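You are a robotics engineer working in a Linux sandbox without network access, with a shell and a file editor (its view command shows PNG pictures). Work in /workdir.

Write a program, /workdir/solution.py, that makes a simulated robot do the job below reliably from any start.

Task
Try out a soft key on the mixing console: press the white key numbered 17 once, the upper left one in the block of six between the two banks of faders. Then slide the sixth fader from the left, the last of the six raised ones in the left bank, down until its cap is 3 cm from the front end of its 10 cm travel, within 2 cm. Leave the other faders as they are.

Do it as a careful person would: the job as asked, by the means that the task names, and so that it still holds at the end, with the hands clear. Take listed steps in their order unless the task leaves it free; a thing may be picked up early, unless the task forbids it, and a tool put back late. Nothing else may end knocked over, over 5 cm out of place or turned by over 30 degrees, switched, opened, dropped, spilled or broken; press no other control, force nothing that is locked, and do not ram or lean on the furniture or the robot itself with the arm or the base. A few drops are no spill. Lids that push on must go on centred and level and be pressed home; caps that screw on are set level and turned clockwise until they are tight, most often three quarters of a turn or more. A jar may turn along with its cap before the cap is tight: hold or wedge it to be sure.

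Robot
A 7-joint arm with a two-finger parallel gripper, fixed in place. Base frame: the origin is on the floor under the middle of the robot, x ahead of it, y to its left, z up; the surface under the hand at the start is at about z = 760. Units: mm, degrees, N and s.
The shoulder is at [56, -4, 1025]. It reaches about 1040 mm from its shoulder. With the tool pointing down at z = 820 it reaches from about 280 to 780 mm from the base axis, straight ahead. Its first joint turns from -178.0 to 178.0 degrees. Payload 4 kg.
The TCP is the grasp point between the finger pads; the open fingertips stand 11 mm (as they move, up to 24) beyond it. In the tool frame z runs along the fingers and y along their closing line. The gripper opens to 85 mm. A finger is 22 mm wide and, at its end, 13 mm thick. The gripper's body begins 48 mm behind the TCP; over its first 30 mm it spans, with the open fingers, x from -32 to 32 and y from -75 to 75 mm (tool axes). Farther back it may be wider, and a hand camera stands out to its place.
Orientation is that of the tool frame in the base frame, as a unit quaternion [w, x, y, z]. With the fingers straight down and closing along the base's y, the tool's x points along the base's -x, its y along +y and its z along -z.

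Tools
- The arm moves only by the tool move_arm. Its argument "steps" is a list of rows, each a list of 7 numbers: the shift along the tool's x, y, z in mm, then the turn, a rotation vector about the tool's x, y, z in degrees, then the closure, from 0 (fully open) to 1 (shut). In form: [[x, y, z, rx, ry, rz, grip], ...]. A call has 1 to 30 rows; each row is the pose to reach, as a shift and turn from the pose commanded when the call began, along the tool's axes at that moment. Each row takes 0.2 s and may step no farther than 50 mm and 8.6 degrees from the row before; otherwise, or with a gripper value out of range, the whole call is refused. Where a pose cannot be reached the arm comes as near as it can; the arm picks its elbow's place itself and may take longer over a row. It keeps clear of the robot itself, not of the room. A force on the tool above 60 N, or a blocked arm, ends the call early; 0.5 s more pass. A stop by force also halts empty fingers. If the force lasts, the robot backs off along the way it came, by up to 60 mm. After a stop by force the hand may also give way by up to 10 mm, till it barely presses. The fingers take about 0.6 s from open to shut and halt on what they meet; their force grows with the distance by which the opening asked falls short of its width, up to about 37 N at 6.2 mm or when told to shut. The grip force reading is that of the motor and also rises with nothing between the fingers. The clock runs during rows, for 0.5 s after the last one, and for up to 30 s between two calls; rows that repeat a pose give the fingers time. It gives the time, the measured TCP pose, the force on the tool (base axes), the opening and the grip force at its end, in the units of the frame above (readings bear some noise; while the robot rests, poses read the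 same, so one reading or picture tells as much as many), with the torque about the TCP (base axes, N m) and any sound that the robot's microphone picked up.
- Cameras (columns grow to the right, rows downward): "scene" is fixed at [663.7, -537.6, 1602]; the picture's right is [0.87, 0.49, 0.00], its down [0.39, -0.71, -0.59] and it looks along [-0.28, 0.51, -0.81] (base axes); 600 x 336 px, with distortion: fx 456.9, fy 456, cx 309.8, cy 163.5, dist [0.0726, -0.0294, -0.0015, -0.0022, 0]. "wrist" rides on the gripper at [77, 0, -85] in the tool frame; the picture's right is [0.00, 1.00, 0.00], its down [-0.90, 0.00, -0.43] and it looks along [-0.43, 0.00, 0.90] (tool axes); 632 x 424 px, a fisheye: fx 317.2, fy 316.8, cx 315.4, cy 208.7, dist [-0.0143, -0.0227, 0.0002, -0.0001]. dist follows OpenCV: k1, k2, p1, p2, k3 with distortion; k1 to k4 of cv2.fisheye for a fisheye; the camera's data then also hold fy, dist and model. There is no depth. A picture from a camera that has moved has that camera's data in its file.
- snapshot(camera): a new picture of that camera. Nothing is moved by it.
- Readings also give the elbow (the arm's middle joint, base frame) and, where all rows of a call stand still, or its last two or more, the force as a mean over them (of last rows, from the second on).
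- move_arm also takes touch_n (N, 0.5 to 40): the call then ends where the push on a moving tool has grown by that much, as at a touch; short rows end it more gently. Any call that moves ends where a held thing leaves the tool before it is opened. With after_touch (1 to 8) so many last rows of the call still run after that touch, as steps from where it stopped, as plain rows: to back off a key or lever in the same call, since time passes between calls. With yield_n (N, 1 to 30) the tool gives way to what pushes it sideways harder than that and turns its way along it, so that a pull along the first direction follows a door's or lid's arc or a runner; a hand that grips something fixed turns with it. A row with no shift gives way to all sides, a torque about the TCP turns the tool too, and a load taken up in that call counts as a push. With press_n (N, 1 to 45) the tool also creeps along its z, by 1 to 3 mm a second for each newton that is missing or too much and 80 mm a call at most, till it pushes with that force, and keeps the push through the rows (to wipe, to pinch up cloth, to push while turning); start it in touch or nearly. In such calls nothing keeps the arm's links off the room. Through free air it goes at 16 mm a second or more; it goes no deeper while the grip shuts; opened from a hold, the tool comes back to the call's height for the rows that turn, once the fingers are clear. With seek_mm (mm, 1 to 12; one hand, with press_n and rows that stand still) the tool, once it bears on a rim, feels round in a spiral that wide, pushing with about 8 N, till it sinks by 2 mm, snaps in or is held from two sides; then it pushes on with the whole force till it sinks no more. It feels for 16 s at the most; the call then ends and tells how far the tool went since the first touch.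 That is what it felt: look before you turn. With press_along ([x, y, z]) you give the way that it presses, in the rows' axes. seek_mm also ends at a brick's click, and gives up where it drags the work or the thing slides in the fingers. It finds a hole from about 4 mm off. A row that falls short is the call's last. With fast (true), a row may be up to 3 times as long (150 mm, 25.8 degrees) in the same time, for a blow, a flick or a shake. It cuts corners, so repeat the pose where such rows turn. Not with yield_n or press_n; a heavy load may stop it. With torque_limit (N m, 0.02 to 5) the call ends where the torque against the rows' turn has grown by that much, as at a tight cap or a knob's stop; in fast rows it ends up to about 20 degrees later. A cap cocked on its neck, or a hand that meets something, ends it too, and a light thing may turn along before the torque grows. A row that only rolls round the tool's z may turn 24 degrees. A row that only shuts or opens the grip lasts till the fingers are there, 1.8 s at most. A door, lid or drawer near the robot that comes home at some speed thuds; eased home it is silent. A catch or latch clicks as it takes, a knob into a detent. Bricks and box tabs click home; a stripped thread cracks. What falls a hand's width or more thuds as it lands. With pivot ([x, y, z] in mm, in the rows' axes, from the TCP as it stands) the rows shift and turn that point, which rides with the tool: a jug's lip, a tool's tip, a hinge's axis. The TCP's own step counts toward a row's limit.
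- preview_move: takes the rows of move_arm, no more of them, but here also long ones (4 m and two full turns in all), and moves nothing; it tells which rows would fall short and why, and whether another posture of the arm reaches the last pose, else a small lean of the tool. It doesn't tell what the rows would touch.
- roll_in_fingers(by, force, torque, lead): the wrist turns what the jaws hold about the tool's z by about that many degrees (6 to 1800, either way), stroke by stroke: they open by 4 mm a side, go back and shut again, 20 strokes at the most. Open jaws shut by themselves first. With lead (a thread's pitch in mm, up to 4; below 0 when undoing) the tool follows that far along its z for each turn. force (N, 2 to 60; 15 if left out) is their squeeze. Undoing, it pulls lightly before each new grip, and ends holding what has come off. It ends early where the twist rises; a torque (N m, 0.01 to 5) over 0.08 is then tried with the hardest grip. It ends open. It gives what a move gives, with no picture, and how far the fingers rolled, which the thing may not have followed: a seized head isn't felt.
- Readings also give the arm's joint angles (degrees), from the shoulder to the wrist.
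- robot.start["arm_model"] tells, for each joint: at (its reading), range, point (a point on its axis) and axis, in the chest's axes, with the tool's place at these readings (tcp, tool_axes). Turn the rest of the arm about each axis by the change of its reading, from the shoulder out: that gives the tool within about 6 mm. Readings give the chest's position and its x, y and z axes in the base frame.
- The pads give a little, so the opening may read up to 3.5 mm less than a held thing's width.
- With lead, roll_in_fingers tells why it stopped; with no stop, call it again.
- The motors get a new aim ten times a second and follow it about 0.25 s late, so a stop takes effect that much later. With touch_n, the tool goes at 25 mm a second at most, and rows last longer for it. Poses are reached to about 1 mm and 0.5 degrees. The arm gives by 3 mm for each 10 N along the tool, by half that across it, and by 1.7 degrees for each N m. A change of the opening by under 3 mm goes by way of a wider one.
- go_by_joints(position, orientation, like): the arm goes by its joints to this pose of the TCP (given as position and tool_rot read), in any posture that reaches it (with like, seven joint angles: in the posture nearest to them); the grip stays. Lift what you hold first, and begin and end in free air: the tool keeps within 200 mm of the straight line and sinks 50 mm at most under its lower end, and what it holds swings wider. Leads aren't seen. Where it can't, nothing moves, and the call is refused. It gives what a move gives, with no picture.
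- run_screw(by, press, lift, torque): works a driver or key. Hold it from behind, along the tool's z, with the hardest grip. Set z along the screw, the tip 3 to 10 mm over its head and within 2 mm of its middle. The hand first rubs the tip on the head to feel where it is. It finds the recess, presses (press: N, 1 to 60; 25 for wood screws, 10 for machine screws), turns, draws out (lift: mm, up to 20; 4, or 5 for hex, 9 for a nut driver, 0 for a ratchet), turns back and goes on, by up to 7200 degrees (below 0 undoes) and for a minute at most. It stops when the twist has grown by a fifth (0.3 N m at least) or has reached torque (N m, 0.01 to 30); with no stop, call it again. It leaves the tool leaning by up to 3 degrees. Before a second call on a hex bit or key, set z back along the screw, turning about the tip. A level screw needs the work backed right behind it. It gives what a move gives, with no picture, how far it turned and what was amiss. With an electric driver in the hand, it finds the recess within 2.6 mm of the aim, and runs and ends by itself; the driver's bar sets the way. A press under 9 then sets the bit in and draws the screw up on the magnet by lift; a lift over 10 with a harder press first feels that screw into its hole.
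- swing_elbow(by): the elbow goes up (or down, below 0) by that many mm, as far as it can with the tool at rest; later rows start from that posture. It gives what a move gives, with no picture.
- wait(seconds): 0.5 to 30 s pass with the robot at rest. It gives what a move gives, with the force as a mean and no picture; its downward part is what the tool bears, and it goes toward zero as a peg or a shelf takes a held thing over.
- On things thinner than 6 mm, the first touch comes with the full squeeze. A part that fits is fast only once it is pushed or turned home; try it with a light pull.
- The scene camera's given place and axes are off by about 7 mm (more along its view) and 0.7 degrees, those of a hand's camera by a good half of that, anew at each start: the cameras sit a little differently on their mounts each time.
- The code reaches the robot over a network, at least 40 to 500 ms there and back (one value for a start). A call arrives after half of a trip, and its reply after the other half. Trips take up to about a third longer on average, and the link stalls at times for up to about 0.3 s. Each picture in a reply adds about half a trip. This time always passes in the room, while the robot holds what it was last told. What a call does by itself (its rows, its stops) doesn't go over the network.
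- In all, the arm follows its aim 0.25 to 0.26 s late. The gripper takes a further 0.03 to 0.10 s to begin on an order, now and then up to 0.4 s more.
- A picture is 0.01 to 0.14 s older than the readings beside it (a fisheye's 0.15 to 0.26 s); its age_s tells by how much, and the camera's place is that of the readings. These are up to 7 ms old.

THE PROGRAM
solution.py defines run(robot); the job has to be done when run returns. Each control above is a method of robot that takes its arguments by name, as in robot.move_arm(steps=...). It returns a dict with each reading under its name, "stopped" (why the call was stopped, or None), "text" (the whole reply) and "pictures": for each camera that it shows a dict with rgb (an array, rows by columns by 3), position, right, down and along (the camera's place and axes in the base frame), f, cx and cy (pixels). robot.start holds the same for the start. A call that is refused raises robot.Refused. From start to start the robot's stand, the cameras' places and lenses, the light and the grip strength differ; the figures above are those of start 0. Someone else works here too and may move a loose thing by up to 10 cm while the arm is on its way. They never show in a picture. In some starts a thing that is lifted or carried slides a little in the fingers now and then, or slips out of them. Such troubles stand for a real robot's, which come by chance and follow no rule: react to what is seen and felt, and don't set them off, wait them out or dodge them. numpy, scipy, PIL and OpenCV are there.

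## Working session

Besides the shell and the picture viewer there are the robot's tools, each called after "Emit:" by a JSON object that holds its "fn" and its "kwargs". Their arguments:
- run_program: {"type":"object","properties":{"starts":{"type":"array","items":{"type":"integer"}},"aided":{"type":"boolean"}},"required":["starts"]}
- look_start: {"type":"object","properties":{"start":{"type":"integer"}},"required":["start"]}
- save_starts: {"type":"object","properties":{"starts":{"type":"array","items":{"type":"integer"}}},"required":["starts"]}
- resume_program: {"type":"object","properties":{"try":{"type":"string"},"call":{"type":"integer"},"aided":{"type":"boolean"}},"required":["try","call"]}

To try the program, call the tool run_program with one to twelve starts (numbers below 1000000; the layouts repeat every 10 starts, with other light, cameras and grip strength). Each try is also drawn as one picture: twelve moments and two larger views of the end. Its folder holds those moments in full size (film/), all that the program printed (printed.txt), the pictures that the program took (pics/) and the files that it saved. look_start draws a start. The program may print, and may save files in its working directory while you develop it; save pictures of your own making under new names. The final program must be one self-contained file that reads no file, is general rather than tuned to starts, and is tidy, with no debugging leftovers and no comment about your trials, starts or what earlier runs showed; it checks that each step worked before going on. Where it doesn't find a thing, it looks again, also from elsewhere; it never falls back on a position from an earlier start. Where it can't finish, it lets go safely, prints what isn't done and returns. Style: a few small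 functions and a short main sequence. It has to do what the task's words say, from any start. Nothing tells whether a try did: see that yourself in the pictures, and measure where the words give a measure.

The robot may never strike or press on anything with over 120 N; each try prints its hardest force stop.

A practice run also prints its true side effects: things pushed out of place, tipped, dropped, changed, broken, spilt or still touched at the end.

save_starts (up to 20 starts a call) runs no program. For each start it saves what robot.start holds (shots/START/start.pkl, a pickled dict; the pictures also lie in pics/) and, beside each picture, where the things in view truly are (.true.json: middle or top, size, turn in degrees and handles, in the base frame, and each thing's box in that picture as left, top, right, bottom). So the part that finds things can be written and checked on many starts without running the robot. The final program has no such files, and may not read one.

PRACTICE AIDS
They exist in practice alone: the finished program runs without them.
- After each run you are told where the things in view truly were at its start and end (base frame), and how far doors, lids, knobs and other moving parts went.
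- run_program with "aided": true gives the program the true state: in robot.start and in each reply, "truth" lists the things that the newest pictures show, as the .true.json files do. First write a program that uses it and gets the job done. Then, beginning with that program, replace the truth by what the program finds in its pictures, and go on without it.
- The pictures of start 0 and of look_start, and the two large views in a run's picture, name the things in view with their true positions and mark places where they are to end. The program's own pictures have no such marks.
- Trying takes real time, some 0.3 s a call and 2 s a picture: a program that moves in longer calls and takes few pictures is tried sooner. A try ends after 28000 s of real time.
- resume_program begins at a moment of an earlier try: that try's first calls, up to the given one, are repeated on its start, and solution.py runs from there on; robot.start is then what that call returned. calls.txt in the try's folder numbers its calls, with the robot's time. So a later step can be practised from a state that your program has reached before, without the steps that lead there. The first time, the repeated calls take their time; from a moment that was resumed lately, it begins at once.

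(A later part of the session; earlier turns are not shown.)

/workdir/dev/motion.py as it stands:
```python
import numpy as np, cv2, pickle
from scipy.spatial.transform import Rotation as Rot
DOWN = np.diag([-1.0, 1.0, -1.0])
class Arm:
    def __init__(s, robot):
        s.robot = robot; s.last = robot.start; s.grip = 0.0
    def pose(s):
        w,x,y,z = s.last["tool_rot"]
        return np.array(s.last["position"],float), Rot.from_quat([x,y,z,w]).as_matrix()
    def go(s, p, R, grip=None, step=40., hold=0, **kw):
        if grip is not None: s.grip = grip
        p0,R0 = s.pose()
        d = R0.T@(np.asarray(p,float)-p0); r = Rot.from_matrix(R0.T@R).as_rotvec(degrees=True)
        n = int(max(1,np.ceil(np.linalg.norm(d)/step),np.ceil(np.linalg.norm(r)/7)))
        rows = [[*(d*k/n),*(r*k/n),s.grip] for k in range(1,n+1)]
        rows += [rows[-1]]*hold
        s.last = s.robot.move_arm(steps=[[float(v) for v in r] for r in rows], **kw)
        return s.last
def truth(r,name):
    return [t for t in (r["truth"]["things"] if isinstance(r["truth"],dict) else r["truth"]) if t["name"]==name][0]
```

Emit:
{"fn": "run_program", "kwargs": {"starts": [0], "aided": true}}

```text
start 0: the program ran to its end; ended at 15 s after 14 calls; force stops 0; side effects: none; picture: runs/003_start0/film.png
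truly, at the start (base frame, mm): soft seventeen key middle [679.0, -211.0, 845.0], slid to -0.0 (shut 0.0, open 2.0); strip six fader middle [636.0, -18.0, 847.0], slid to 70.5 (shut 0.0, open 100.0); strip thirteen fader middle [566.0, -298.0, 842.0], slid to -0.0 (shut 0.0, open 100.0); right layer d key middle [564.0, -262.0, 836.0], slid to -0.0 (shut 0.0, open 2.0); strip fourteen fader middle [566.0, -324.0, 842.0], slid to -0.0 (shut 0.0, open 100.0); strip twelve fader middle [566.0, -175.0, 842.0], slid to -0.0 (shut 0.0, open 100.0); strip fifteen fader middle [566.0, -350.0, 842.0], slid to -0.0 (shut 0.0, open 100.0)
truly, at the end (base frame, mm): soft seventeen key middle [679.0, -211.0, 845.0], slid to -0.0 (shut 0.0, open 2.0); strip six fader middle [636.0, -18.0, 847.0], slid to 70.5 (shut 0.0, open 100.0); strip five fader middle [636.0, 8.0, 847.0], slid to 70.5 (shut 0.0, open 100.0); strip four fader middle [635.0, 34.0, 847.0], slid to 69.0 (shut 0.0, open 100.0); strip six solo key middle [713.0, -18.0, 849.0], slid to -0.0 (shut 0.0, open 2.0); strip three fader middle [638.0, 60.0, 847.0], slid to 72.0 (shut 0.0, open 100.0); strip seven fader middle [566.0, -44.0, 842.0], slid to -0.0 (shut 0.0, open 100.0); strip seven solo key middle [713.0, -44.0, 849.0], slid to -0.0 (shut 0.0, open 2.0); strip five solo key middle [713.0, 8.0, 849.0], slid to -0.0 (shut 0.0, open 2.0); strip six select key middle [731.0, -18.0, 854.0], slid to -0.0 (shut 0.0, open 2.0); strip eight fader middle [566.0, -71.0, 842.0], slid to -0.0 (shut 0.0, open 100.0); strip eight solo key middle [713.0, -71.0, 849.0], slid to -0.0 (shut 0.0, open 2.0); strip four solo key middle [713.0, 34.0, 849.0], slid to -0.0 (shut 0.0, open 2.0); strip seven select key middle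 [731.0, -44.0, 854.0], slid to -0.0 (shut 0.0, open 2.0); strip five select key middle [731.0, 8.0, 854.0], slid to -0.0 (shut 0.0, open 2.0); strip eight select key middle [731.0, -71.0, 854.0], slid to -0.0 (shut 0.0, open 2.0)
truly, parts that move: soft seventeen key slides from 0 (shut) to 2 (open) mm: -0 at the start, -0 to -0 on the way, -0 at the end; strip six fader slides from 0 (shut) to 100 (open) mm: 70.5 at the start, 70.5 to 70.5 on the way, 70.5 at the end; strip thirteen fader slides from 0 (shut) to 100 (open) mm: -0 at the start, -0 to -0 on the way, -0 at the end; right layer d key slides from 0 (shut) to 2 (open) mm: -0 at the start, -0 to -0 on the way, -0 at the end; strip fourteen fader slides from 0 (shut) to 100 (open) mm: -0 at the start, -0 to -0 on the way, -0 at the end; strip twelve fader slides from 0 (shut) to 100 (open) mm: -0 at the start, -0 to -0 on the way, -0 at the end; strip fifteen fader slides from 0 (shut) to 100 (open) mm: -0 at the start, -0 to -0 on the way, -0 at the end; strip ten fader slides from 0 (shut) to 100 (open) mm: -0 at the start, -0 to -0 on the way, -0 at the end
w: [352.6, -86.3, 1318.5]
joints allow a turn about the tool's z of: [10.0, -360.0]
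chest position: [-0.0, 0.1, 1024.6]
chest axes: [[1.0, 0.0, 0.0], [0.0, 1.0, 0.0], [0.0, 0.0, 1.0]]
[]
taken
time_s: 7.2
position: [678.5, -211.2, 917.5]
tool_rot: [0.0, 0.0, 1.0, 0.0]
contact_force: [-0.3, 0.5, 1.1]
mean force: [0.13, -0.36, -0.18]
wrist_torque: [0.0, 0.0, 0.04]
width: 85.2
finger_force: 0.0
joint angles: [-20.6, 54.6, -5.0, 43.2, 4.1, 82.3, -162.8]
elbow: [378.6, -125.7, 1268.4]
joints allow a turn about the tool's z of: [20.0, -360.0]
chest position: [-0.0, 0.1, 1024.6]
chest axes: [[1.0, 0.0, 0.0], [0.0, 1.0, 0.0], [0.0, 0.0, 1.0]]
[]
taken
time_s: 8.8
position: [678.6, -210.7, 887.5]
tool_rot: [0.0, 0.0, 1.0, 0.0]
contact_force: [0.2, 0.2, -0.3]
mean force: [0.03, -0.15, -0.84]
wrist_torque: [-0.01, 0.02, -0.01]
width: 85.2
finger_force: 0.0
joint angles: [-21.1, 55.8, -6.5, 46.6, 5.4, 77.9, -163.6]
elbow: [382.6, -130.6, 1263.8]
joints allow a turn about the tool's z of: [20.0, -360.0]
chest position: [-0.0, 0.1, 1024.6]
chest axes: [[1.0, 0.0, 0.0], [0.0, 1.0, 0.0], [0.0, 0.0, 1.0]]
[]
taken
time_s: 10.4
position: [679.9, -211.7, 896.7]
tool_rot: [0.001, 0.0, 1.0, 0.0]
contact_force: [1.2, 0.0, 0.6]
mean force: [0.11, -0.23, 0.23]
wrist_torque: [0.05, 0.01, 0.0]
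width: 0.0
finger_force: 28.0
joint angles: [-21.1, 55.5, -6.3, 45.4, 5.3, 79.2, -163.4]
elbow: [381.4, -130.6, 1264.7]
joints allow a turn about the tool's z of: [20.0, -360.0]
chest position: [-0.0, 0.1, 1024.6]
chest axes: [[1.0, 0.0, 0.0], [0.0, 1.0, 0.0], [0.0, 0.0, 1.0]]
[]
taken
time_s: 13.0
position: [635.1, -18.5, 909.0]
tool_rot: [0.0, 0.002, 1.0, 0.0]
contact_force: [0.2, -0.1, 0.8]
mean force: [-0.09, 0.42, -0.02]
wrist_torque: [-0.03, -0.01, 0.0]
width: 85.0
finger_force: 0.1
joint angles: [5.6, 42.6, 14.9, 70.0, -10.8, 68.7, -170.8]
elbow: [345.5, 25.5, 1332.0]
joints allow a turn about the tool's z of: [30.0, -360.0]
chest position: [-0.0, 0.1, 1024.6]
chest axes: [[1.0, 0.0, 0.0], [0.0, 1.0, 0.0], [0.0, 0.0, 1.0]]
[]
taken
time_s: 14.6
position: [636.7, -18.1, 898.9]
tool_rot: [0.0, -0.002, 1.0, 0.0]
contact_force: [1.1, -0.3, 0.8]
mean force: [-0.17, 0.18, -0.28]
wrist_torque: [-0.01, 0.0, 0.01]
width: 0.0
finger_force: 27.0
joint angles: [5.6, 43.4, 14.8, 70.3, -11.0, 67.6, -170.3]
elbow: [351.8, 20.9, 1331.9]
joints allow a turn about the tool's z of: [30.0, -360.0]
chest position: [-0.0, 0.1, 1024.6]
chest axes: [[1.0, 0.0, 0.0], [0.0, 1.0, 0.0], [0.0, 0.0, 1.0]]
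[]
taken
```

```bash
cd /workdir; ls -R runs/003_start0 | head -60; head -60 runs/003_start0/printed.txt | cut -c1-1500; cat runs/003_start0/calls.txt | cut -c1-200; python3 -c "
import cv2,glob,numpy as np
fs=sorted(glob.glob('runs/003_start0/pics/*wrist.png'))[1:]
print(fs)
ims=[cv2.imread(f) for f in fs]
ims+= [ims[0]*0]*(9-len(ims))
cv2.imwrite('view/a.png',np.vstack([np.hstack(ims[i*3:i*3+3]) for i in range(3)]))
"
```

```text
runs/003_start0:
calls.txt
film
film.png
out.pkl
pics
printed.txt
solution.py

runs/003_start0/film:
00_0s.png
01_0s.png
02_5s.png
03_5s.png
04_5s.png
05_5s.png
06_11s.png
07_11s.png
08_11s.png
09_11s.png
10_15s.png
11_15s.png

runs/003_start0/pics:
000_scene.json
000_scene.png
000_wrist.json
000_wrist.png
002_wrist.json
002_wrist.png
005_wrist.json
005_wrist.png
007_wrist.json
007_wrist.png
009_wrist.json
009_wrist.png
012_wrist.json
012_wrist.png
014_wrist.json
014_wrist.png
016_wrist.json
016_wrist.png
[{'name': 'soft seventeen key', 'centre': [679.0, -211.0, 845.0], 'handles': [[679.0, -211.0, 847.0]], 'moves': 'slides', 'axis': [0.07, 0.0, -1.0], 'now': -0.0, 'shut_open': [0.0, 2.0]}, {'name': 'strip six fader', 'centre': [636.0, -18.0, 847.0], 'handles': [[636.0, -18.0, 849.0]], 'moves': 'slides', 'axis': [1.0, 0.0, 0.07], 'now': 70.5, 'shut_open': [0.0, 100.0]}, {'name': 'strip thirteen fader', 'centre': [566.0, -298.0, 842.0], 'handles': [[566.0, -298.0, 844.0]], 'moves': 'slides', 'axis': [1.0, 0.0, 0.07], 'now': -0.0, 'shut_open': [0.0, 100.0]}, {'name': 'right layer d key', 'centre': [564.0, -262.0, 836.0], 'handles': [[564.0, -262.0, 839.0]], 'moves': 'slides', 'axis': [0.07, 0.0, -1.0], 'now': -0.0, 'shut_open': [0.0, 2.0]}, {'name': 'strip fourteen fader', 'centre': [566.0, -324.0, 842.0], 'handles': [[566.0, -324.0, 844.0]], 'moves':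 'slides', 'axis': [1.0, 0.0, 0.07], 'now': -0.0, 'shut_open': [0.0, 100.0]}, {'name': 'strip twelve fader', 'centre': [566.0, -175.0, 842.0], 'handles': [[566.0, -175.0, 844.0]], 'moves': 'slides', 'axis': [1.0, 0.0, 0.07], 'now': -0.0, 'shut_open': [0.0, 100.0]}, {'name': 'strip fifteen fader', 'centre': [566.0, -350.0, 842.0], 'handles': [[566.0, -350.0, 844.0]], 'moves': 'slides', 'axis': [1.0, 0.0, 0.07], 'now': -0.0, 'shut_open': [0.0, 100.0]}]
time_s: 3.1
position: [619.1, -130.4, 1046.5]
tool_rot: [0.0, 0.0, 1.0, 0.0]
contact_force: [0.3, 0.2, -0.5]
mean force: [0.36, -0.08, -0.02]
wrist_torque: [-0.01, 0.01, -0.02]
width: 85.2
finger_force: 0.0
joint angles: [-15.9, 38.4, -6.1, 51.7, 3.8, 90.1, -168.9]
elbow: [308.1, -77.1, 1358.2]
joints allow a turn about the tool's z of: [10.0, -360.0]
chest position: [-0.0, 0.1, 1024.6]
chest axes: [[1.0, 0.0, 0.0], [0.0, 1.0, 0.0], [0.0, 0.0, 1.0]]
[]
taken
time_s: 5.1
position: [659.3, -131.0, 967.0]
tool_rot: [0.0, 0.0, 1.0, 0.0]
contact_force: [0.4, 1.0, 0.6]
mean force: [0.37, -0.21, -0.46]
wrist_torque: [0.01, -0.02, -0.02]
width: 85.2
finger_force: 0.1
joint angles: [-15.1, 46.1, -6.5, 51.6, 4.8, 82.5, -170.1]
elbow: [352.6, -86.3, 1318.5]
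joints allow a turn about the tool's z of: [10.0, -360.0]
chest position: [-0.0, 0.1, 1024.6]
chest axes: [[1.0, 0.0, 0.0], [0.0, 1.0, 0.0], [0.0, 0.0, 1.0]]
[]
taken
time_s: 7.2
position: [678.5, -211.2, 917.5]
tool_rot: [0.0, 0.0, 1.0, 0.0]
contact_force: [-0.3, 0.5, 1.1]
mean force: [0.13, -0.36, -0.18]
wrist_torque: [0.0, 0.0, 0.04]
width: 85.2
finger_force: 0.0
joint angles: [-20.6, 54.6, -5.0, 43.2, 4.1, 82.3, -162.8]
elbow: [378.6, -125.7, 1268.4]
joints allow a turn about the tool's z of: [20.0, -360.0]
chest position: [-0.0, 0.1, 1024.6]
chest axes: [[1.0, 0.0, 0.0], [0.0, 1.0, 0.0], [0.0, 0.0, 1.0]]
[]
taken
time_s: 8.8
position: [678.6, -210.7, 887.5]
tool_rot: [0.0, 0.0, 1.0, 0.0]
contact_force: [0.2, 0.2, -0.3]
mean force: [0.03, -0.15, -0.84]
wrist_torque: [-0.01, 0.02, -0.01]
width: 85.2
finger_force: 0.0
joint angles: [-21.1, 55.8, -6.5, 46.6, 5.4, 77.9, -163.6]
elbow: [382.6, -130.6, 1263.8]
joints allow a turn about the tool's z of: [20.0, -360.0]
chest position: [-0.0, 0.1, 1024.6]
chest axes: [[1.0, 0.0, 0.0], [0.0, 1.0, 0.0], [0.0, 0.0, 1.0]]
[]
1 3.1 s move_arm
2 3.3 s snapshot
3 5.1 s move_arm
4 5.3 s snapshot
5 7.2 s move_arm
6 7.4 s snapshot
7 8.8 s move_arm
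8 9.0 s snapshot
9 10.4 s move_arm
10 10.7 s snapshot
11 13.0 s move_arm
12 13.2 s snapshot
13 14.6 s move_arm
14 14.9 s snapshot
['runs/003_start0/pics/002_wrist.png', 'runs/003_start0/pics/005_wrist.png', 'runs/003_start0/pics/007_wrist.png', 'runs/003_start0/pics/009_wrist.png', 'runs/003_start0/pics/012_wrist.png', 'runs/003_start0/pics/014_wrist.png', 'runs/003_start0/pics/016_wrist.png']
```

View /workdir/view/a.png

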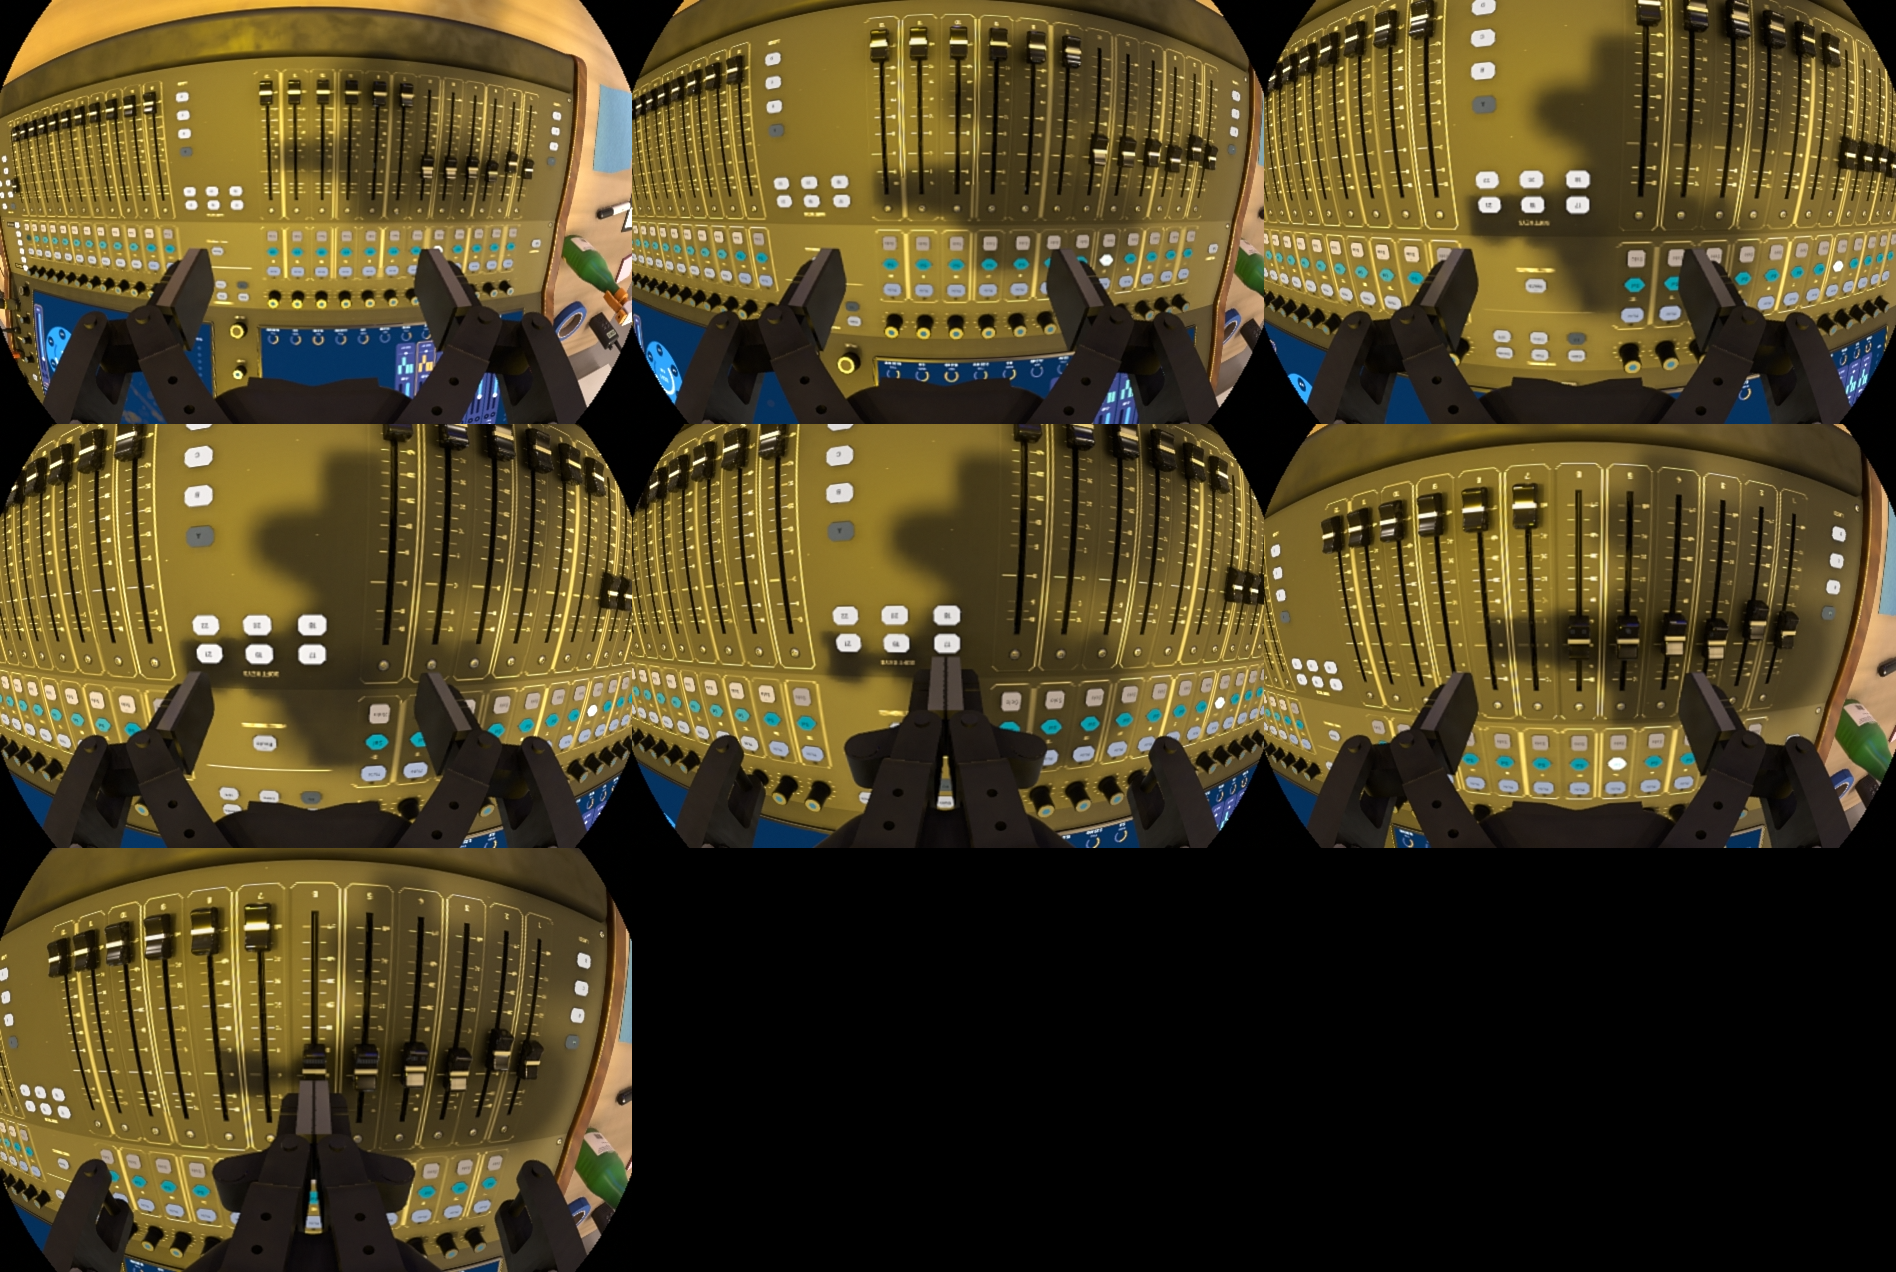

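View /workdir/runs/003_start0/film.png

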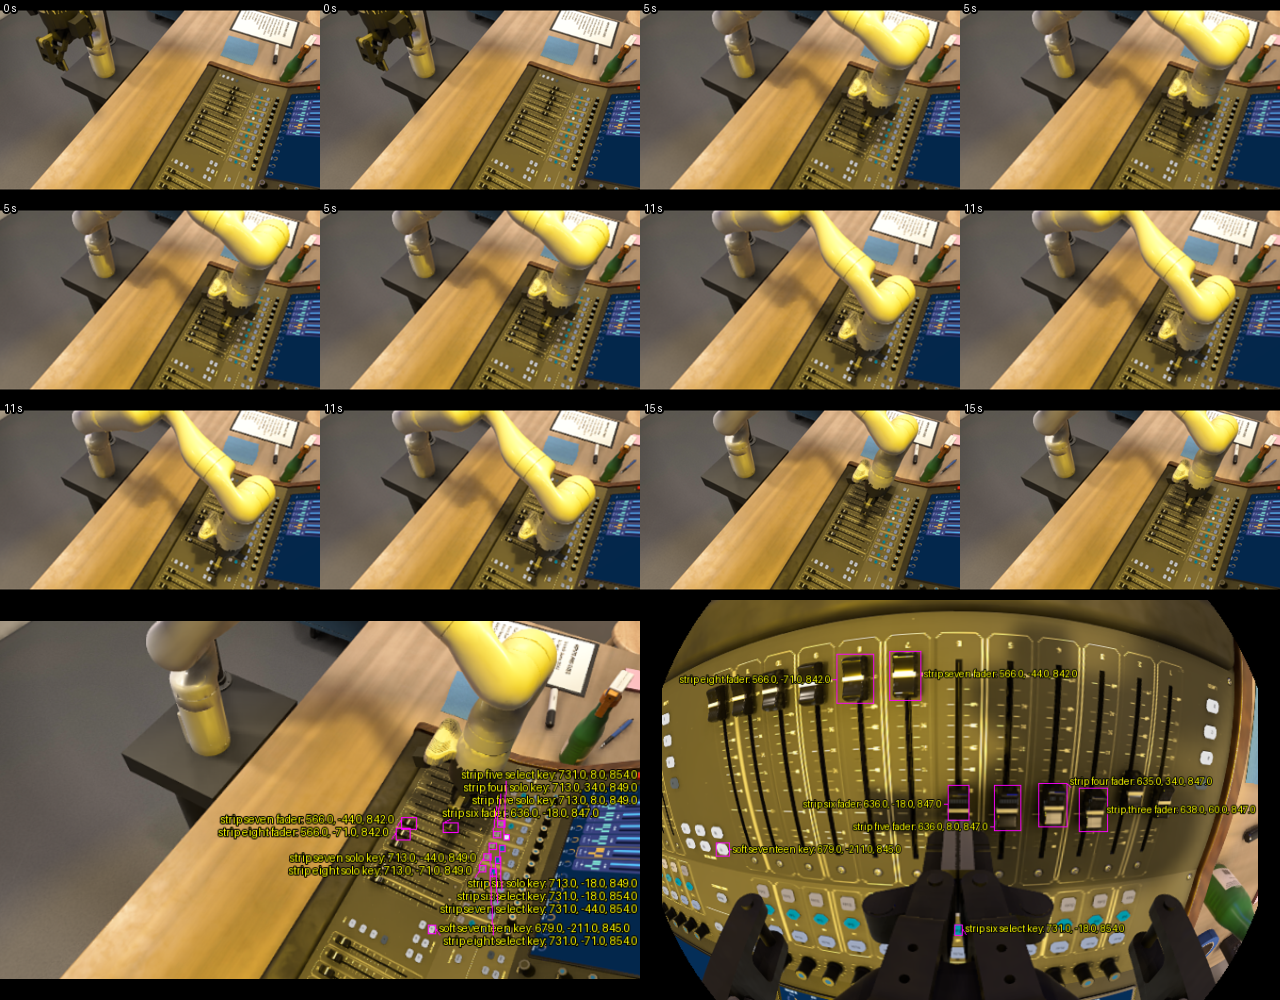

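```bash
cd /workdir; cat > dev/cam.py <<'EOF'
import numpy as np, cv2, json, pickle
def load(path):
    d=json.load(open(path.replace('.png','.json')))
    for k in ['position','right','down','along','dist']: d[k]=np.array(d[k],float)
    d['rgb']=cv2.imread(path)[:,:,::-1].copy()
    return d
def project(pic,P):
    P=np.asarray(P,float)
    q=(P-pic['position'])@np.array([pic['right'],pic['down'],pic['along']]).T
    k=pic['dist']
    if pic['model']=='fisheye':
        r=np.hypot(q[...,0],q[...,1]); th=np.arctan2(r,q[...,2])
        t2=th*th
        d=th*(1+t2*(k[0]+t2*(k[1]+t2*(k[2]+t2*k[3]))))/np.maximum(r,1e-9)
        x,y=q[...,0]*d,q[...,1]*d
    else:
        a,b=q[...,0]/q[...,2],q[...,1]/q[...,2]; r2=a*a+b*b
        g=1+r2*(k[0]+r2*(k[1]+r2*k[4]))
        x=a*g+2*k[2]*a*b+k[3]*(r2+2*a*a); y=b*g+k[2]*(r2+2*b*b)+2*k[3]*a*b
    return np.stack([pic['cx']+pic['f']*x,pic['cy']+pic['fy']*y],-1)
def rect(pic,o,U,V,ur,vr,s):
    # rows: u from high to low; cols: v from high to low
    u=np.arange(ur[1],ur[0],-1/s); v=np.arange(vr[1],vr[0],-1/s)
    P=o+u[:,None,None]*U+v[None,:,None]*V
    m=project(pic,P).astype(np.float32)
    return cv2.remap(pic['rgb'],m[...,0],m[...,1],cv2.INTER_CUBIC)
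EOF
python3 -c "
import sys;sys.path.insert(0,'dev')
from cam import *
U=np.array([np.cos(np.radians(4)),0,np.sin(np.radians(4))]);V=np.array([0,1.,0])
def grid(im,ur,vr,s):
    im=np.ascontiguousarray(im[:,:,::-1])
    for u in range(-200,200,10):
        r=int((ur[1]-u)*s); cv2.line(im,(0,r),(8,r),(0,0,255)); cv2.putText(im,str(u),(10,r+4),0,.4,(0,0,255))
    for v in range(-400,400,10):
        c=int((vr[1]-v)*s); cv2.line(im,(c,0),(c,8),(0,0,255)); 
        if v%20==0: cv2.putText(im,str(v),(c-8,20),0,.4,(0,0,255))
    return im
p=load('runs/003_start0/pics/009_wrist.png')
a=grid(rect(p,np.array([679,-211,847.]),U,V,(-90,50),(-100,70),5),(-90,50),(-100,70),5)
p=load('runs/003_start0/pics/014_wrist.png')
b=grid(rect(p,np.array([679,-211,843.]),U,V,(-135,5),(110,280),5),(-135,5),(110,280),5)
c=cv2.resize(load('runs/003_start0/pics/016_wrist.png')['rgb'][150:350,200:430,::-1],None,fx=3.5,fy=3.5,interpolation=cv2.INTER_CUBIC)
d=cv2.resize(load('runs/003_start0/pics/012_wrist.png')['rgb'][150:350,180:435,::-1],None,fx=3.5,fy=3.5,interpolation=cv2.INTER_CUBIC)
top=np.hstack([a,b]);bot=np.hstack([c,d]);bot=cv2.copyMakeBorder(bot,0,0,0,top.shape[1]-bot.shape[1],0)
cv2.imwrite('view/a.png',np.vstack([top,bot]))
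"
```

```text
(no output)
```

View /workdir/view/a.png

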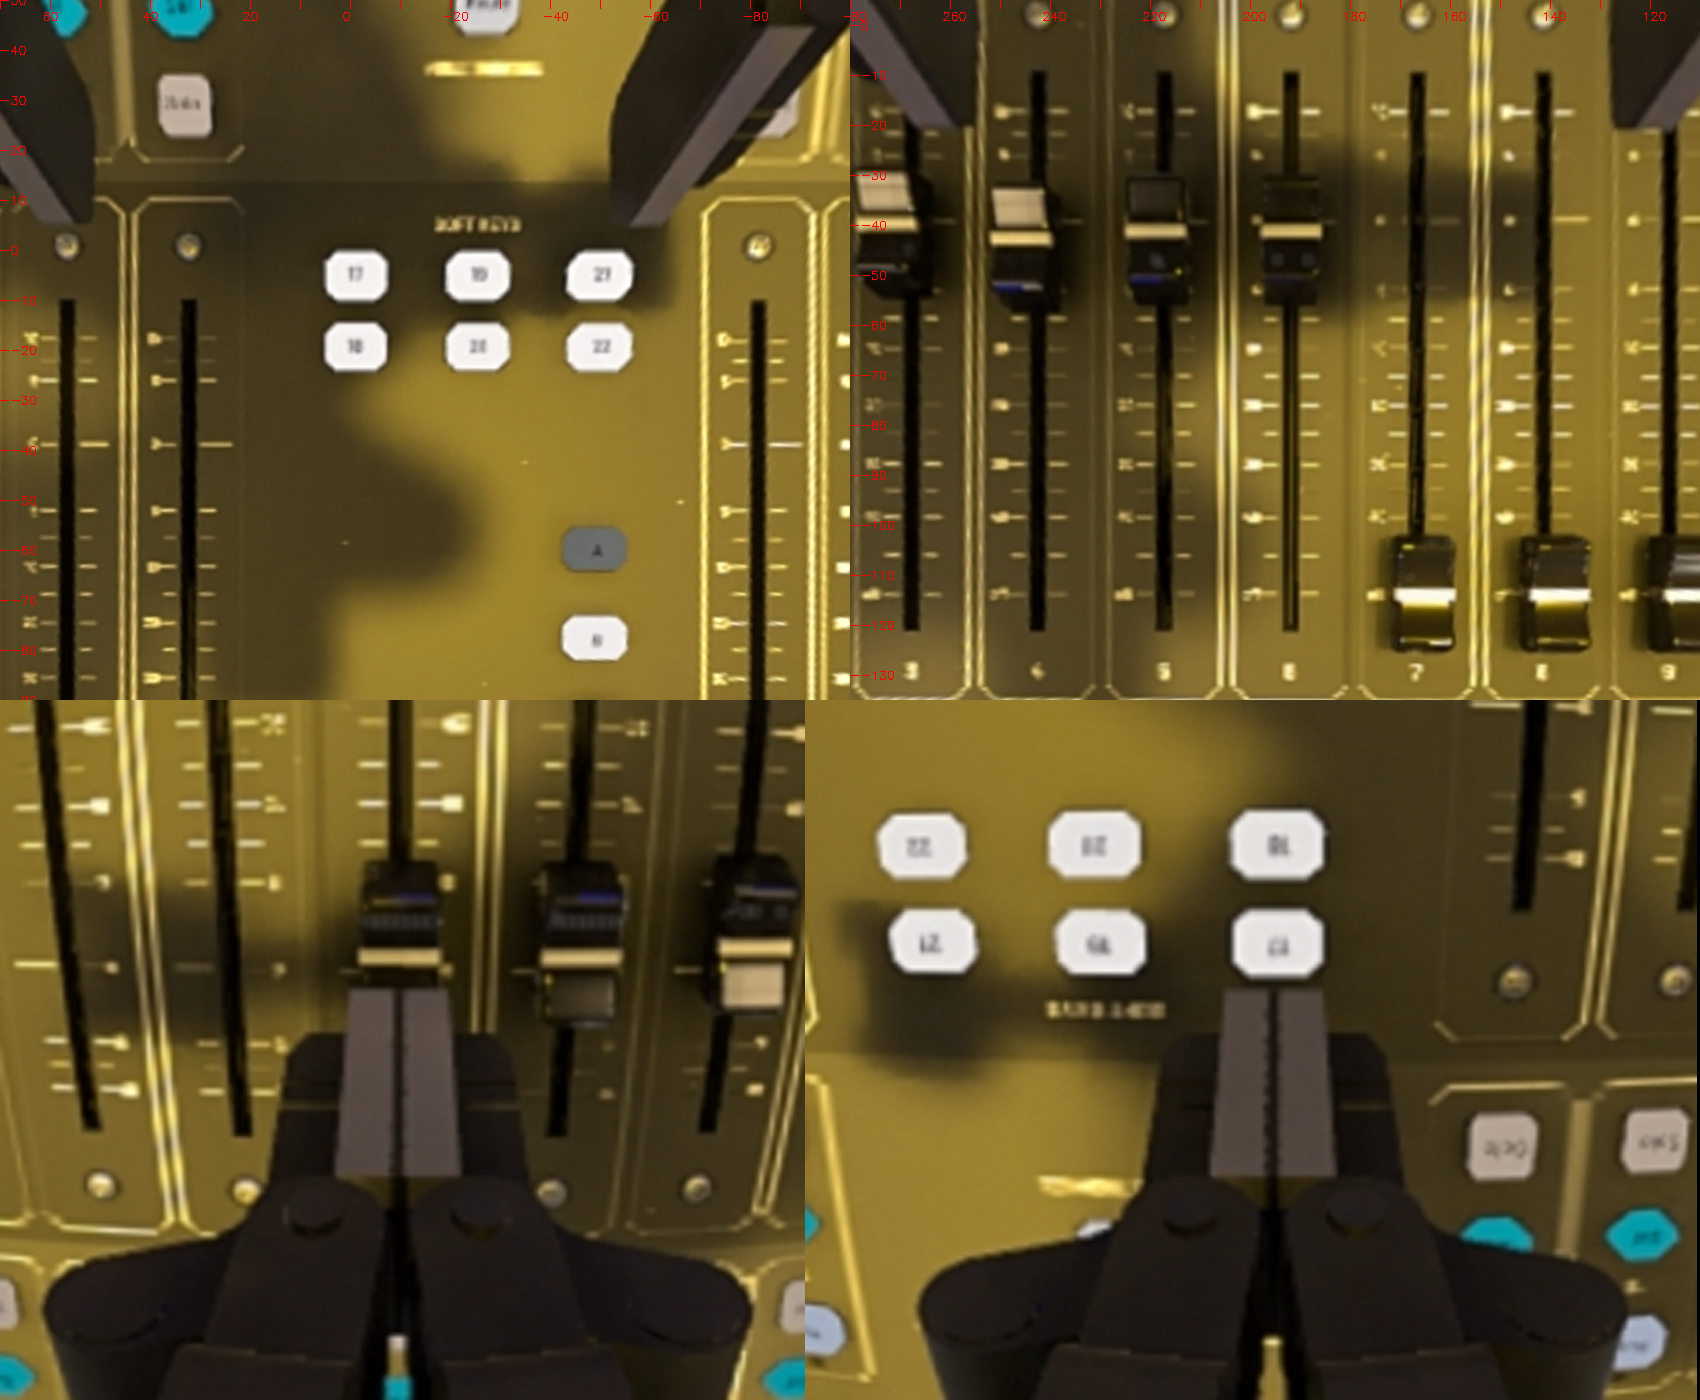

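```bash
cd /workdir; cat dev/motion.py > solution.py; cat >> solution.py <<'EOF'
def run(robot):
    a = Arm(robot)
    k = np.array(truth(robot.start,"soft seventeen key")["handles"][0])
    f = np.array(truth(robot.start,"strip six fader")["centre"])
    R = Rot.from_euler('y',-12,degrees=True).as_matrix()@DOWN
    print(R[:,2])
    edge=np.array([11,0,24.])
    n=np.array([-0.07,0,1.]); u=np.array([1,0,0.07])
    def at(p,**kw): return a.go(p-R@edge,R,1,**kw)
    def show(tag,r):
        p,Rm=a.pose()
        print(tag,np.round(p+Rm@edge,1),r.get("mean force"),r["contact_force"],r["stopped"],[ (key,r[key]) for key in r if 'sound' in key or 'hear' in key])
    at(k+n*80); at(k+n*20,hold=2); robot.snapshot(camera="wrist"); robot.snapshot(camera="scene")
    aim=k+np.array([-1,3,0])
    r=at(aim+n*5,hold=2); show('pre',r)
    for i in range(14):
        r=robot.move_arm(steps=[[0,0,0.8,0,0,0,1]]*4); a.last=r; show(i,r)
        if 'sound' in r["text"] or 'click' in r['text']: print(r['text'])
        if r["mean force"][2]>10: break
    print(list(r.keys()))
    robot.snapshot(camera="wrist")
    r=at(k+n*40,hold=2); print(r["text"]); robot.snapshot(camera="wrist"); robot.snapshot(camera="scene")
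    r=at(f+u*18+n*40+[0,-3,0],hold=2); print(r["text"]);robot.snapshot(camera="wrist")
    r=at(f+u*18+n*0+[0,-3,0],hold=2,touch_n=4); show('behind',r);robot.snapshot(camera="wrist")
    for i in range(1,10):
        r=at(f+u*(18-5.4*i)+[0,-3,0],hold=2); show(i,r)
        s=robot.snapshot(camera="wrist"); print('  now',truth(s,"strip six fader")["now"])
    at(f+u*(-25)+[0,-3,0]); r=at(f+u*(-25)+n*60+[0,-3,0],hold=2);robot.snapshot(camera="wrist")
    print(r["text"])
EOF
```

```text
(no output)
```

Emit:
{"fn": "run_program", "kwargs": {"starts": [1], "aided": true}}

```text
start 1: the program ran to its end; ended at 51 s after 48 calls; force stops 0; side effects: none; picture: runs/004_start1/film.png
truly, at the start (base frame, mm): soft seventeen key middle [679.0, -112.0, 845.0], slid to -0.0 (shut 0.0, open 2.0); strip six fader middle [636.0, 82.0, 847.0], slid to 70.5 (shut 0.0, open 100.0); strip sixteen fader middle [566.0, -277.0, 842.0], slid to -0.0 (shut 0.0, open 100.0); strip seventeen fader middle [566.0, -303.0, 842.0], slid to -0.0 (shut 0.0, open 100.0); strip fifteen fader middle [566.0, -251.0, 842.0], slid to -0.0 (shut 0.0, open 100.0); strip eighteen fader middle [566.0, -329.0, 842.0], slid to -0.0 (shut 0.0, open 100.0); strip fourteen fader middle [566.0, -224.0, 842.0], slid to -0.0 (shut 0.0, open 100.0); strip nineteen fader middle [566.0, -355.0, 842.0], slid to -0.0 (shut 0.0, open 100.0); strip thirteen fader middle [566.0, -198.0, 842.0], slid to -0.0 (shut 0.0, open 100.0); strip twenty fader middle [566.0, -382.0, 842.0], slid to -0.0 (shut 0.0, open 100.0); strip twenty-one fader middle [566.0, -408.0, 842.0], slid to -0.0 (shut 0.0, open 100.0); right layer d key middle [564.0, -163.0, 836.0], slid to -0.0 (shut 0.0, open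 2.0); strip twenty-two fader middle [566.0, -434.0, 842.0], slid to -0.0 (shut 0.0, open 100.0); right layer c key middle [583.0, -163.0, 838.0], slid to -0.0 (shut 0.0, open 2.0); right layer b key middle [602.0, -163.0, 839.0], slid to -0.0 (shut 0.0, open 2.0); right layer a key middle [621.0, -163.0, 840.0], slid to -0.0 (shut 0.0, open 2.0)
truly, at the end (base frame, mm): soft seventeen key middle [679.0, -112.0, 845.0], slid to -0.0 (shut 0.0, open 2.0); strip six fader middle [595.0, 82.0, 844.0], slid to 28.8 (shut 0.0, open 100.0); strip five fader middle [636.0, 108.0, 847.0], slid to 70.5 (shut 0.0, open 100.0); strip seven fader middle [566.0, 55.0, 842.0], slid to -0.0 (shut 0.0, open 100.0); strip four fader middle [635.0, 134.0, 847.0], slid to 69.0 (shut 0.0, open 100.0); strip eight fader middle [566.0, 29.0, 842.0], slid to -0.0 (shut 0.0, open 100.0); strip three fader middle [638.0, 160.0, 847.0], slid to 72.0 (shut 0.0, open 100.0); strip nine fader middle [566.0, 3.0, 842.0], slid to -0.0 (shut 0.0, open 100.0); strip six solo key middle [713.0, 82.0, 849.0], slid to -0.0 (shut 0.0, open 2.0); strip seven solo key middle [713.0, 55.0, 849.0], slid to -0.0 (shut 0.0, open 2.0); strip five solo key middle [713.0, 108.0, 849.0], slid to -0.0 (shut 0.0, open 2.0); strip two fader middle [626.0, 186.0, 847.0], slid to 60.0 (shut 0.0, open 100.0); strip eight solo key middle [713.0, 29.0, 849.0], slid to -0.0 (shut 0.0, open 2.0); strip ten fader middle [566.0, -23.0, 842.0], slid to -0.0 (shut 0.0, open 100.0); strip four solo key middle [713.0, 134.0, 849.0], slid to -0.0 (shut 0.0, open 2.0); strip six select key middle [731.0, 82.0, 854.0], slid to -0.0 (shut 0.0, open 2.0)
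truly, parts that move: soft seventeen key slides from 0 (shut) to 2 (open) mm: -0 at the start, -0 to 1.5 on the way, -0 at the end; strip six fader slides from 0 (shut) to 100 (open) mm: 70.5 at the start, 28.8 to 70.5 on the way, 28.8 at the end; strip sixteen fader slides from 0 (shut) to 100 (open) mm: -0 at the start, -0 to -0 on the way, -0 at the end; strip seventeen fader slides from 0 (shut) to 100 (open) mm: -0 at the start, -0 to -0 on the way, -0 at the end; strip fifteen fader slides from 0 (shut) to 100 (open) mm: -0 at the start, -0 to -0 on the way, -0 at the end; strip eighteen fader slides from 0 (shut) to 100 (open) mm: -0 at the start, -0 to -0 on the way, -0 at the end; strip fourteen fader slides from 0 (shut) to 100 (open) mm: -0 at the start, -0 to -0 on the way, -0 at the end; strip nineteen fader slides from 0 (shut) to 100 (open) mm: -0 at the start, -0 to -0 on the way, -0 at the end
.1] None []
13 [ 680.1 -109.8  844.7] [-1.06, 0.47, 5.11] [-0.7, 0.1, 5.6] None []
['stopped', 'text', 'time_s', 'position', 'tool_rot', 'contact_force', 'mean force', 'wrist_torque', 'width', 'finger_force', 'joint angles', 'elbow', "joints allow a turn about the tool's z of", 'chest position', 'chest axes', 'truth', 'pictures']
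time_s: 28.7
position: [681.4, -114.2, 912.1]
tool_rot: [0.105, -0.001, 0.994, 0.001]
contact_force: [0.2, -0.3, -0.1]
mean force: [-0.17, 0.32, 0.32]
wrist_torque: [-0.01, 0.02, 0.0]
width: 0.0
finger_force: 35.7
joint angles: [-9.8, 41.6, 3.8, 71.8, -6.3, 55.0, -164.5]
elbow: [332.4, -53.4, 1339.6]
joints allow a turn about the tool's z of: [40.0, -360.0]
chest position: [-0.0, 0.1, 1024.7]
chest axes: [[1.0, 0.0, 0.0], [0.0, 1.0, 0.0], [0.0, 0.0, 1.0]]
time_s: 31.4
position: [658.7, 82.5, 915.3]
tool_rot: [0.105, -0.001, 0.994, 0.0]
contact_force: [-0.9, 0.0, 0.1]
mean force: [-0.17, 0.54, 0.27]
wrist_torque: [-0.01, -0.01, 0.0]
width: 0.0
finger_force: 35.1
joint angles: [28.0, 40.7, 34.9, 79.4, -26.3, 55.4, -169.1]
elbow: [308.1, 125.7, 1342.4]
joints allow a turn about the tool's z of: [20.0, -360.0]
chest position: [-0.0, 0.1, 1024.7]
chest axes: [[1.0, 0.0001, 0.0], [-0.0001, 1.0, 0.0], [0.0, 0.0, 1.0]]
behind [654.6  78.2 844.6] [0.28, -0.02, -0.22] [1.0, 0.0, 0.5] None []
1 [648.2  78.9 848.1] [0.29, 0.14, 0.27] [-0.1, -0.7, -0.3] None []
  now 70.5
2 [643.1  79.  847.8] [0.2, -0.13, -0.02] [0.4, 0.1, -0.6] None []
  now 65.4
3 [637.7  78.7 846.7] [-0.2, -0.44, 0.08] [0.8, 0.5, -0.5] None []
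  now 59.4
4 [631.5  79.7 848. ] [-0.15, -0.12, 0.16] [-1.5, -0.3, 1.0] None []
  now 54.3
5 [627.   80.4 845.2] [0.14, -0.12, -0.01] [0.5, -0.9, 0.1] None []
  now 49.2
6 [622.3  78.1 846.3] [-0.46, -0.04, 0.04] [0.9, 0.0, 0.7] None []
  now 44.8
7 [615.4  78.5 845.6] [0.21, -0.29, -0.08] [-0.7, 0.2, 0.0] None []
  now 37.5
8 [611.3  79.3 845.4] [-0.04, -0.34, 0.34] [0.4, -0.2, 0.0] None []
  now 33.8
9 [606.3  78.3 845.2] [-0.13, -0.21, -0.2] [-1.4, 0.4, 0.3] None []
  now 28.8
time_s: 51.1
position: [611.0, 78.4, 933.1]
tool_rot: [0.104, -0.002, 0.995, -0.002]
contact_force: [0.3, -0.4, -0.5]
mean force: [-0.11, 0.22, 0.39]
wrist_torque: [-0.03, 0.0, -0.01]
width: 0.0
finger_force: 35.7
joint angles: [33.5, 34.6, 39.6, 88.5, -26.1, 53.7, -167.4]
elbow: [266.9, 129.8, 1365.9]
joints allow a turn about the tool's z of: [30.0, -360.0]
chest position: [-0.0, 0.1, 1024.7]
chest axes: [[1.0, 0.0, 0.0], [0.0, 1.0, 0.0], [0.0, 0.0, 1.0]]
```

```bash
cd /workdir; head -22 runs/004_start1/printed.txt | cut -c1-200; python3 -c "
import cv2,glob,numpy as np
fs=sorted(glob.glob('runs/004_start1/pics/*wrist.png'))[1:]
print(fs)
ims=[cv2.imread(f) for f in [fs[i] for i in [0,1,2,4,9,-1]]]
cv2.imwrite('view/a.png',np.vstack([np.hstack(ims[i*3:i*3+3]) for i in range(2)]))
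"
```

```text
[ 0.20791169  0.         -0.9781476 ]
pre [ 677.8 -109.1  851.5] [0.13, 0.28, -0.09] [-0.2, -0.6, 0.5] None []
0 [ 678.4 -108.6  851.6] [0.15, -0.17, 0.13] [-0.7, 0.0, 0.3] None []
1 [ 678.4 -108.6  851.7] [0.07, -0.01, 0.0] [-0.1, 0.4, 0.3] None []
2 [ 678.2 -110.   850.5] [-0.33, 0.13, 0.13] [-0.4, 0.2, 0.8] None []
3 [ 678.4 -110.1  849.7] [0.07, 0.11, -0.1] [-0.3, -0.1, 0.8] None []
4 [ 678.5 -110.1  848.8] [0.04, -0.16, -0.26] [-0.2, 1.2, -0.6] None []
5 [ 679.4 -110.2  849.1] [0.15, 0.25, 0.1] [1.2, 0.1, 0.4] None []
6 [ 679.4 -110.3  847.5] [-0.2, 0.14, 0.02] [-0.3, 0.1, -0.6] None []
7 [ 679.2 -110.   846.9] [0.37, -0.05, 0.13] [-0.1, -0.3, 0.8] None []
8 [ 679.6 -110.1  846. ] [0.4, 0.06, 1.14] [0.6, 0.2, 1.0] None []
9 [ 680.  -109.8  845.7] [-0.42, -0.74, 1.47] [-1.2, 0.1, 1.8] None [('heard', 'click')]
time_s: 21.1
position: [685.9, -109.7, 871.4]
tool_rot: [0.103, 0.0, 0.995, -0.003]
contact_force: [-1.2, 0.1, 1.8]
mean force: [-0.42, -0.74, 1.47]
wrist_torque: [-0.04, 0.0, -0.04]
width: 0.0
finger_force: 34.0
joint angles: [-9.3, 44.7, 3.3, 73.6, -5.7, 50.2, -165.3]
elbow: [351.0, -53.0, 1322.0]
['runs/004_start1/pics/003_wrist.png', 'runs/004_start1/pics/023_wrist.png', 'runs/004_start1/pics/026_wrist.png', 'runs/004_start1/pics/029_wrist.png', 'runs/004_start1/pics/032_wrist.png', 'runs/004_start1/pics/034_wrist.png', 'runs/004_start1/pics/036_wrist.png', 'runs/004_start1/pics/038_wrist.png', 'runs/004_start1/pics/041_wrist.png', 'runs/004_start1/pics/043_wrist.png', 'runs/004_start1/pics/045_wrist.png', 'runs/004_start1/pics/047_wrist.png', 'runs/004_start1/pics/050_wrist.png', 'runs/004_start1/pics/052_wrist.png', 'runs/004_start1/pics/055_wrist.png']
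```

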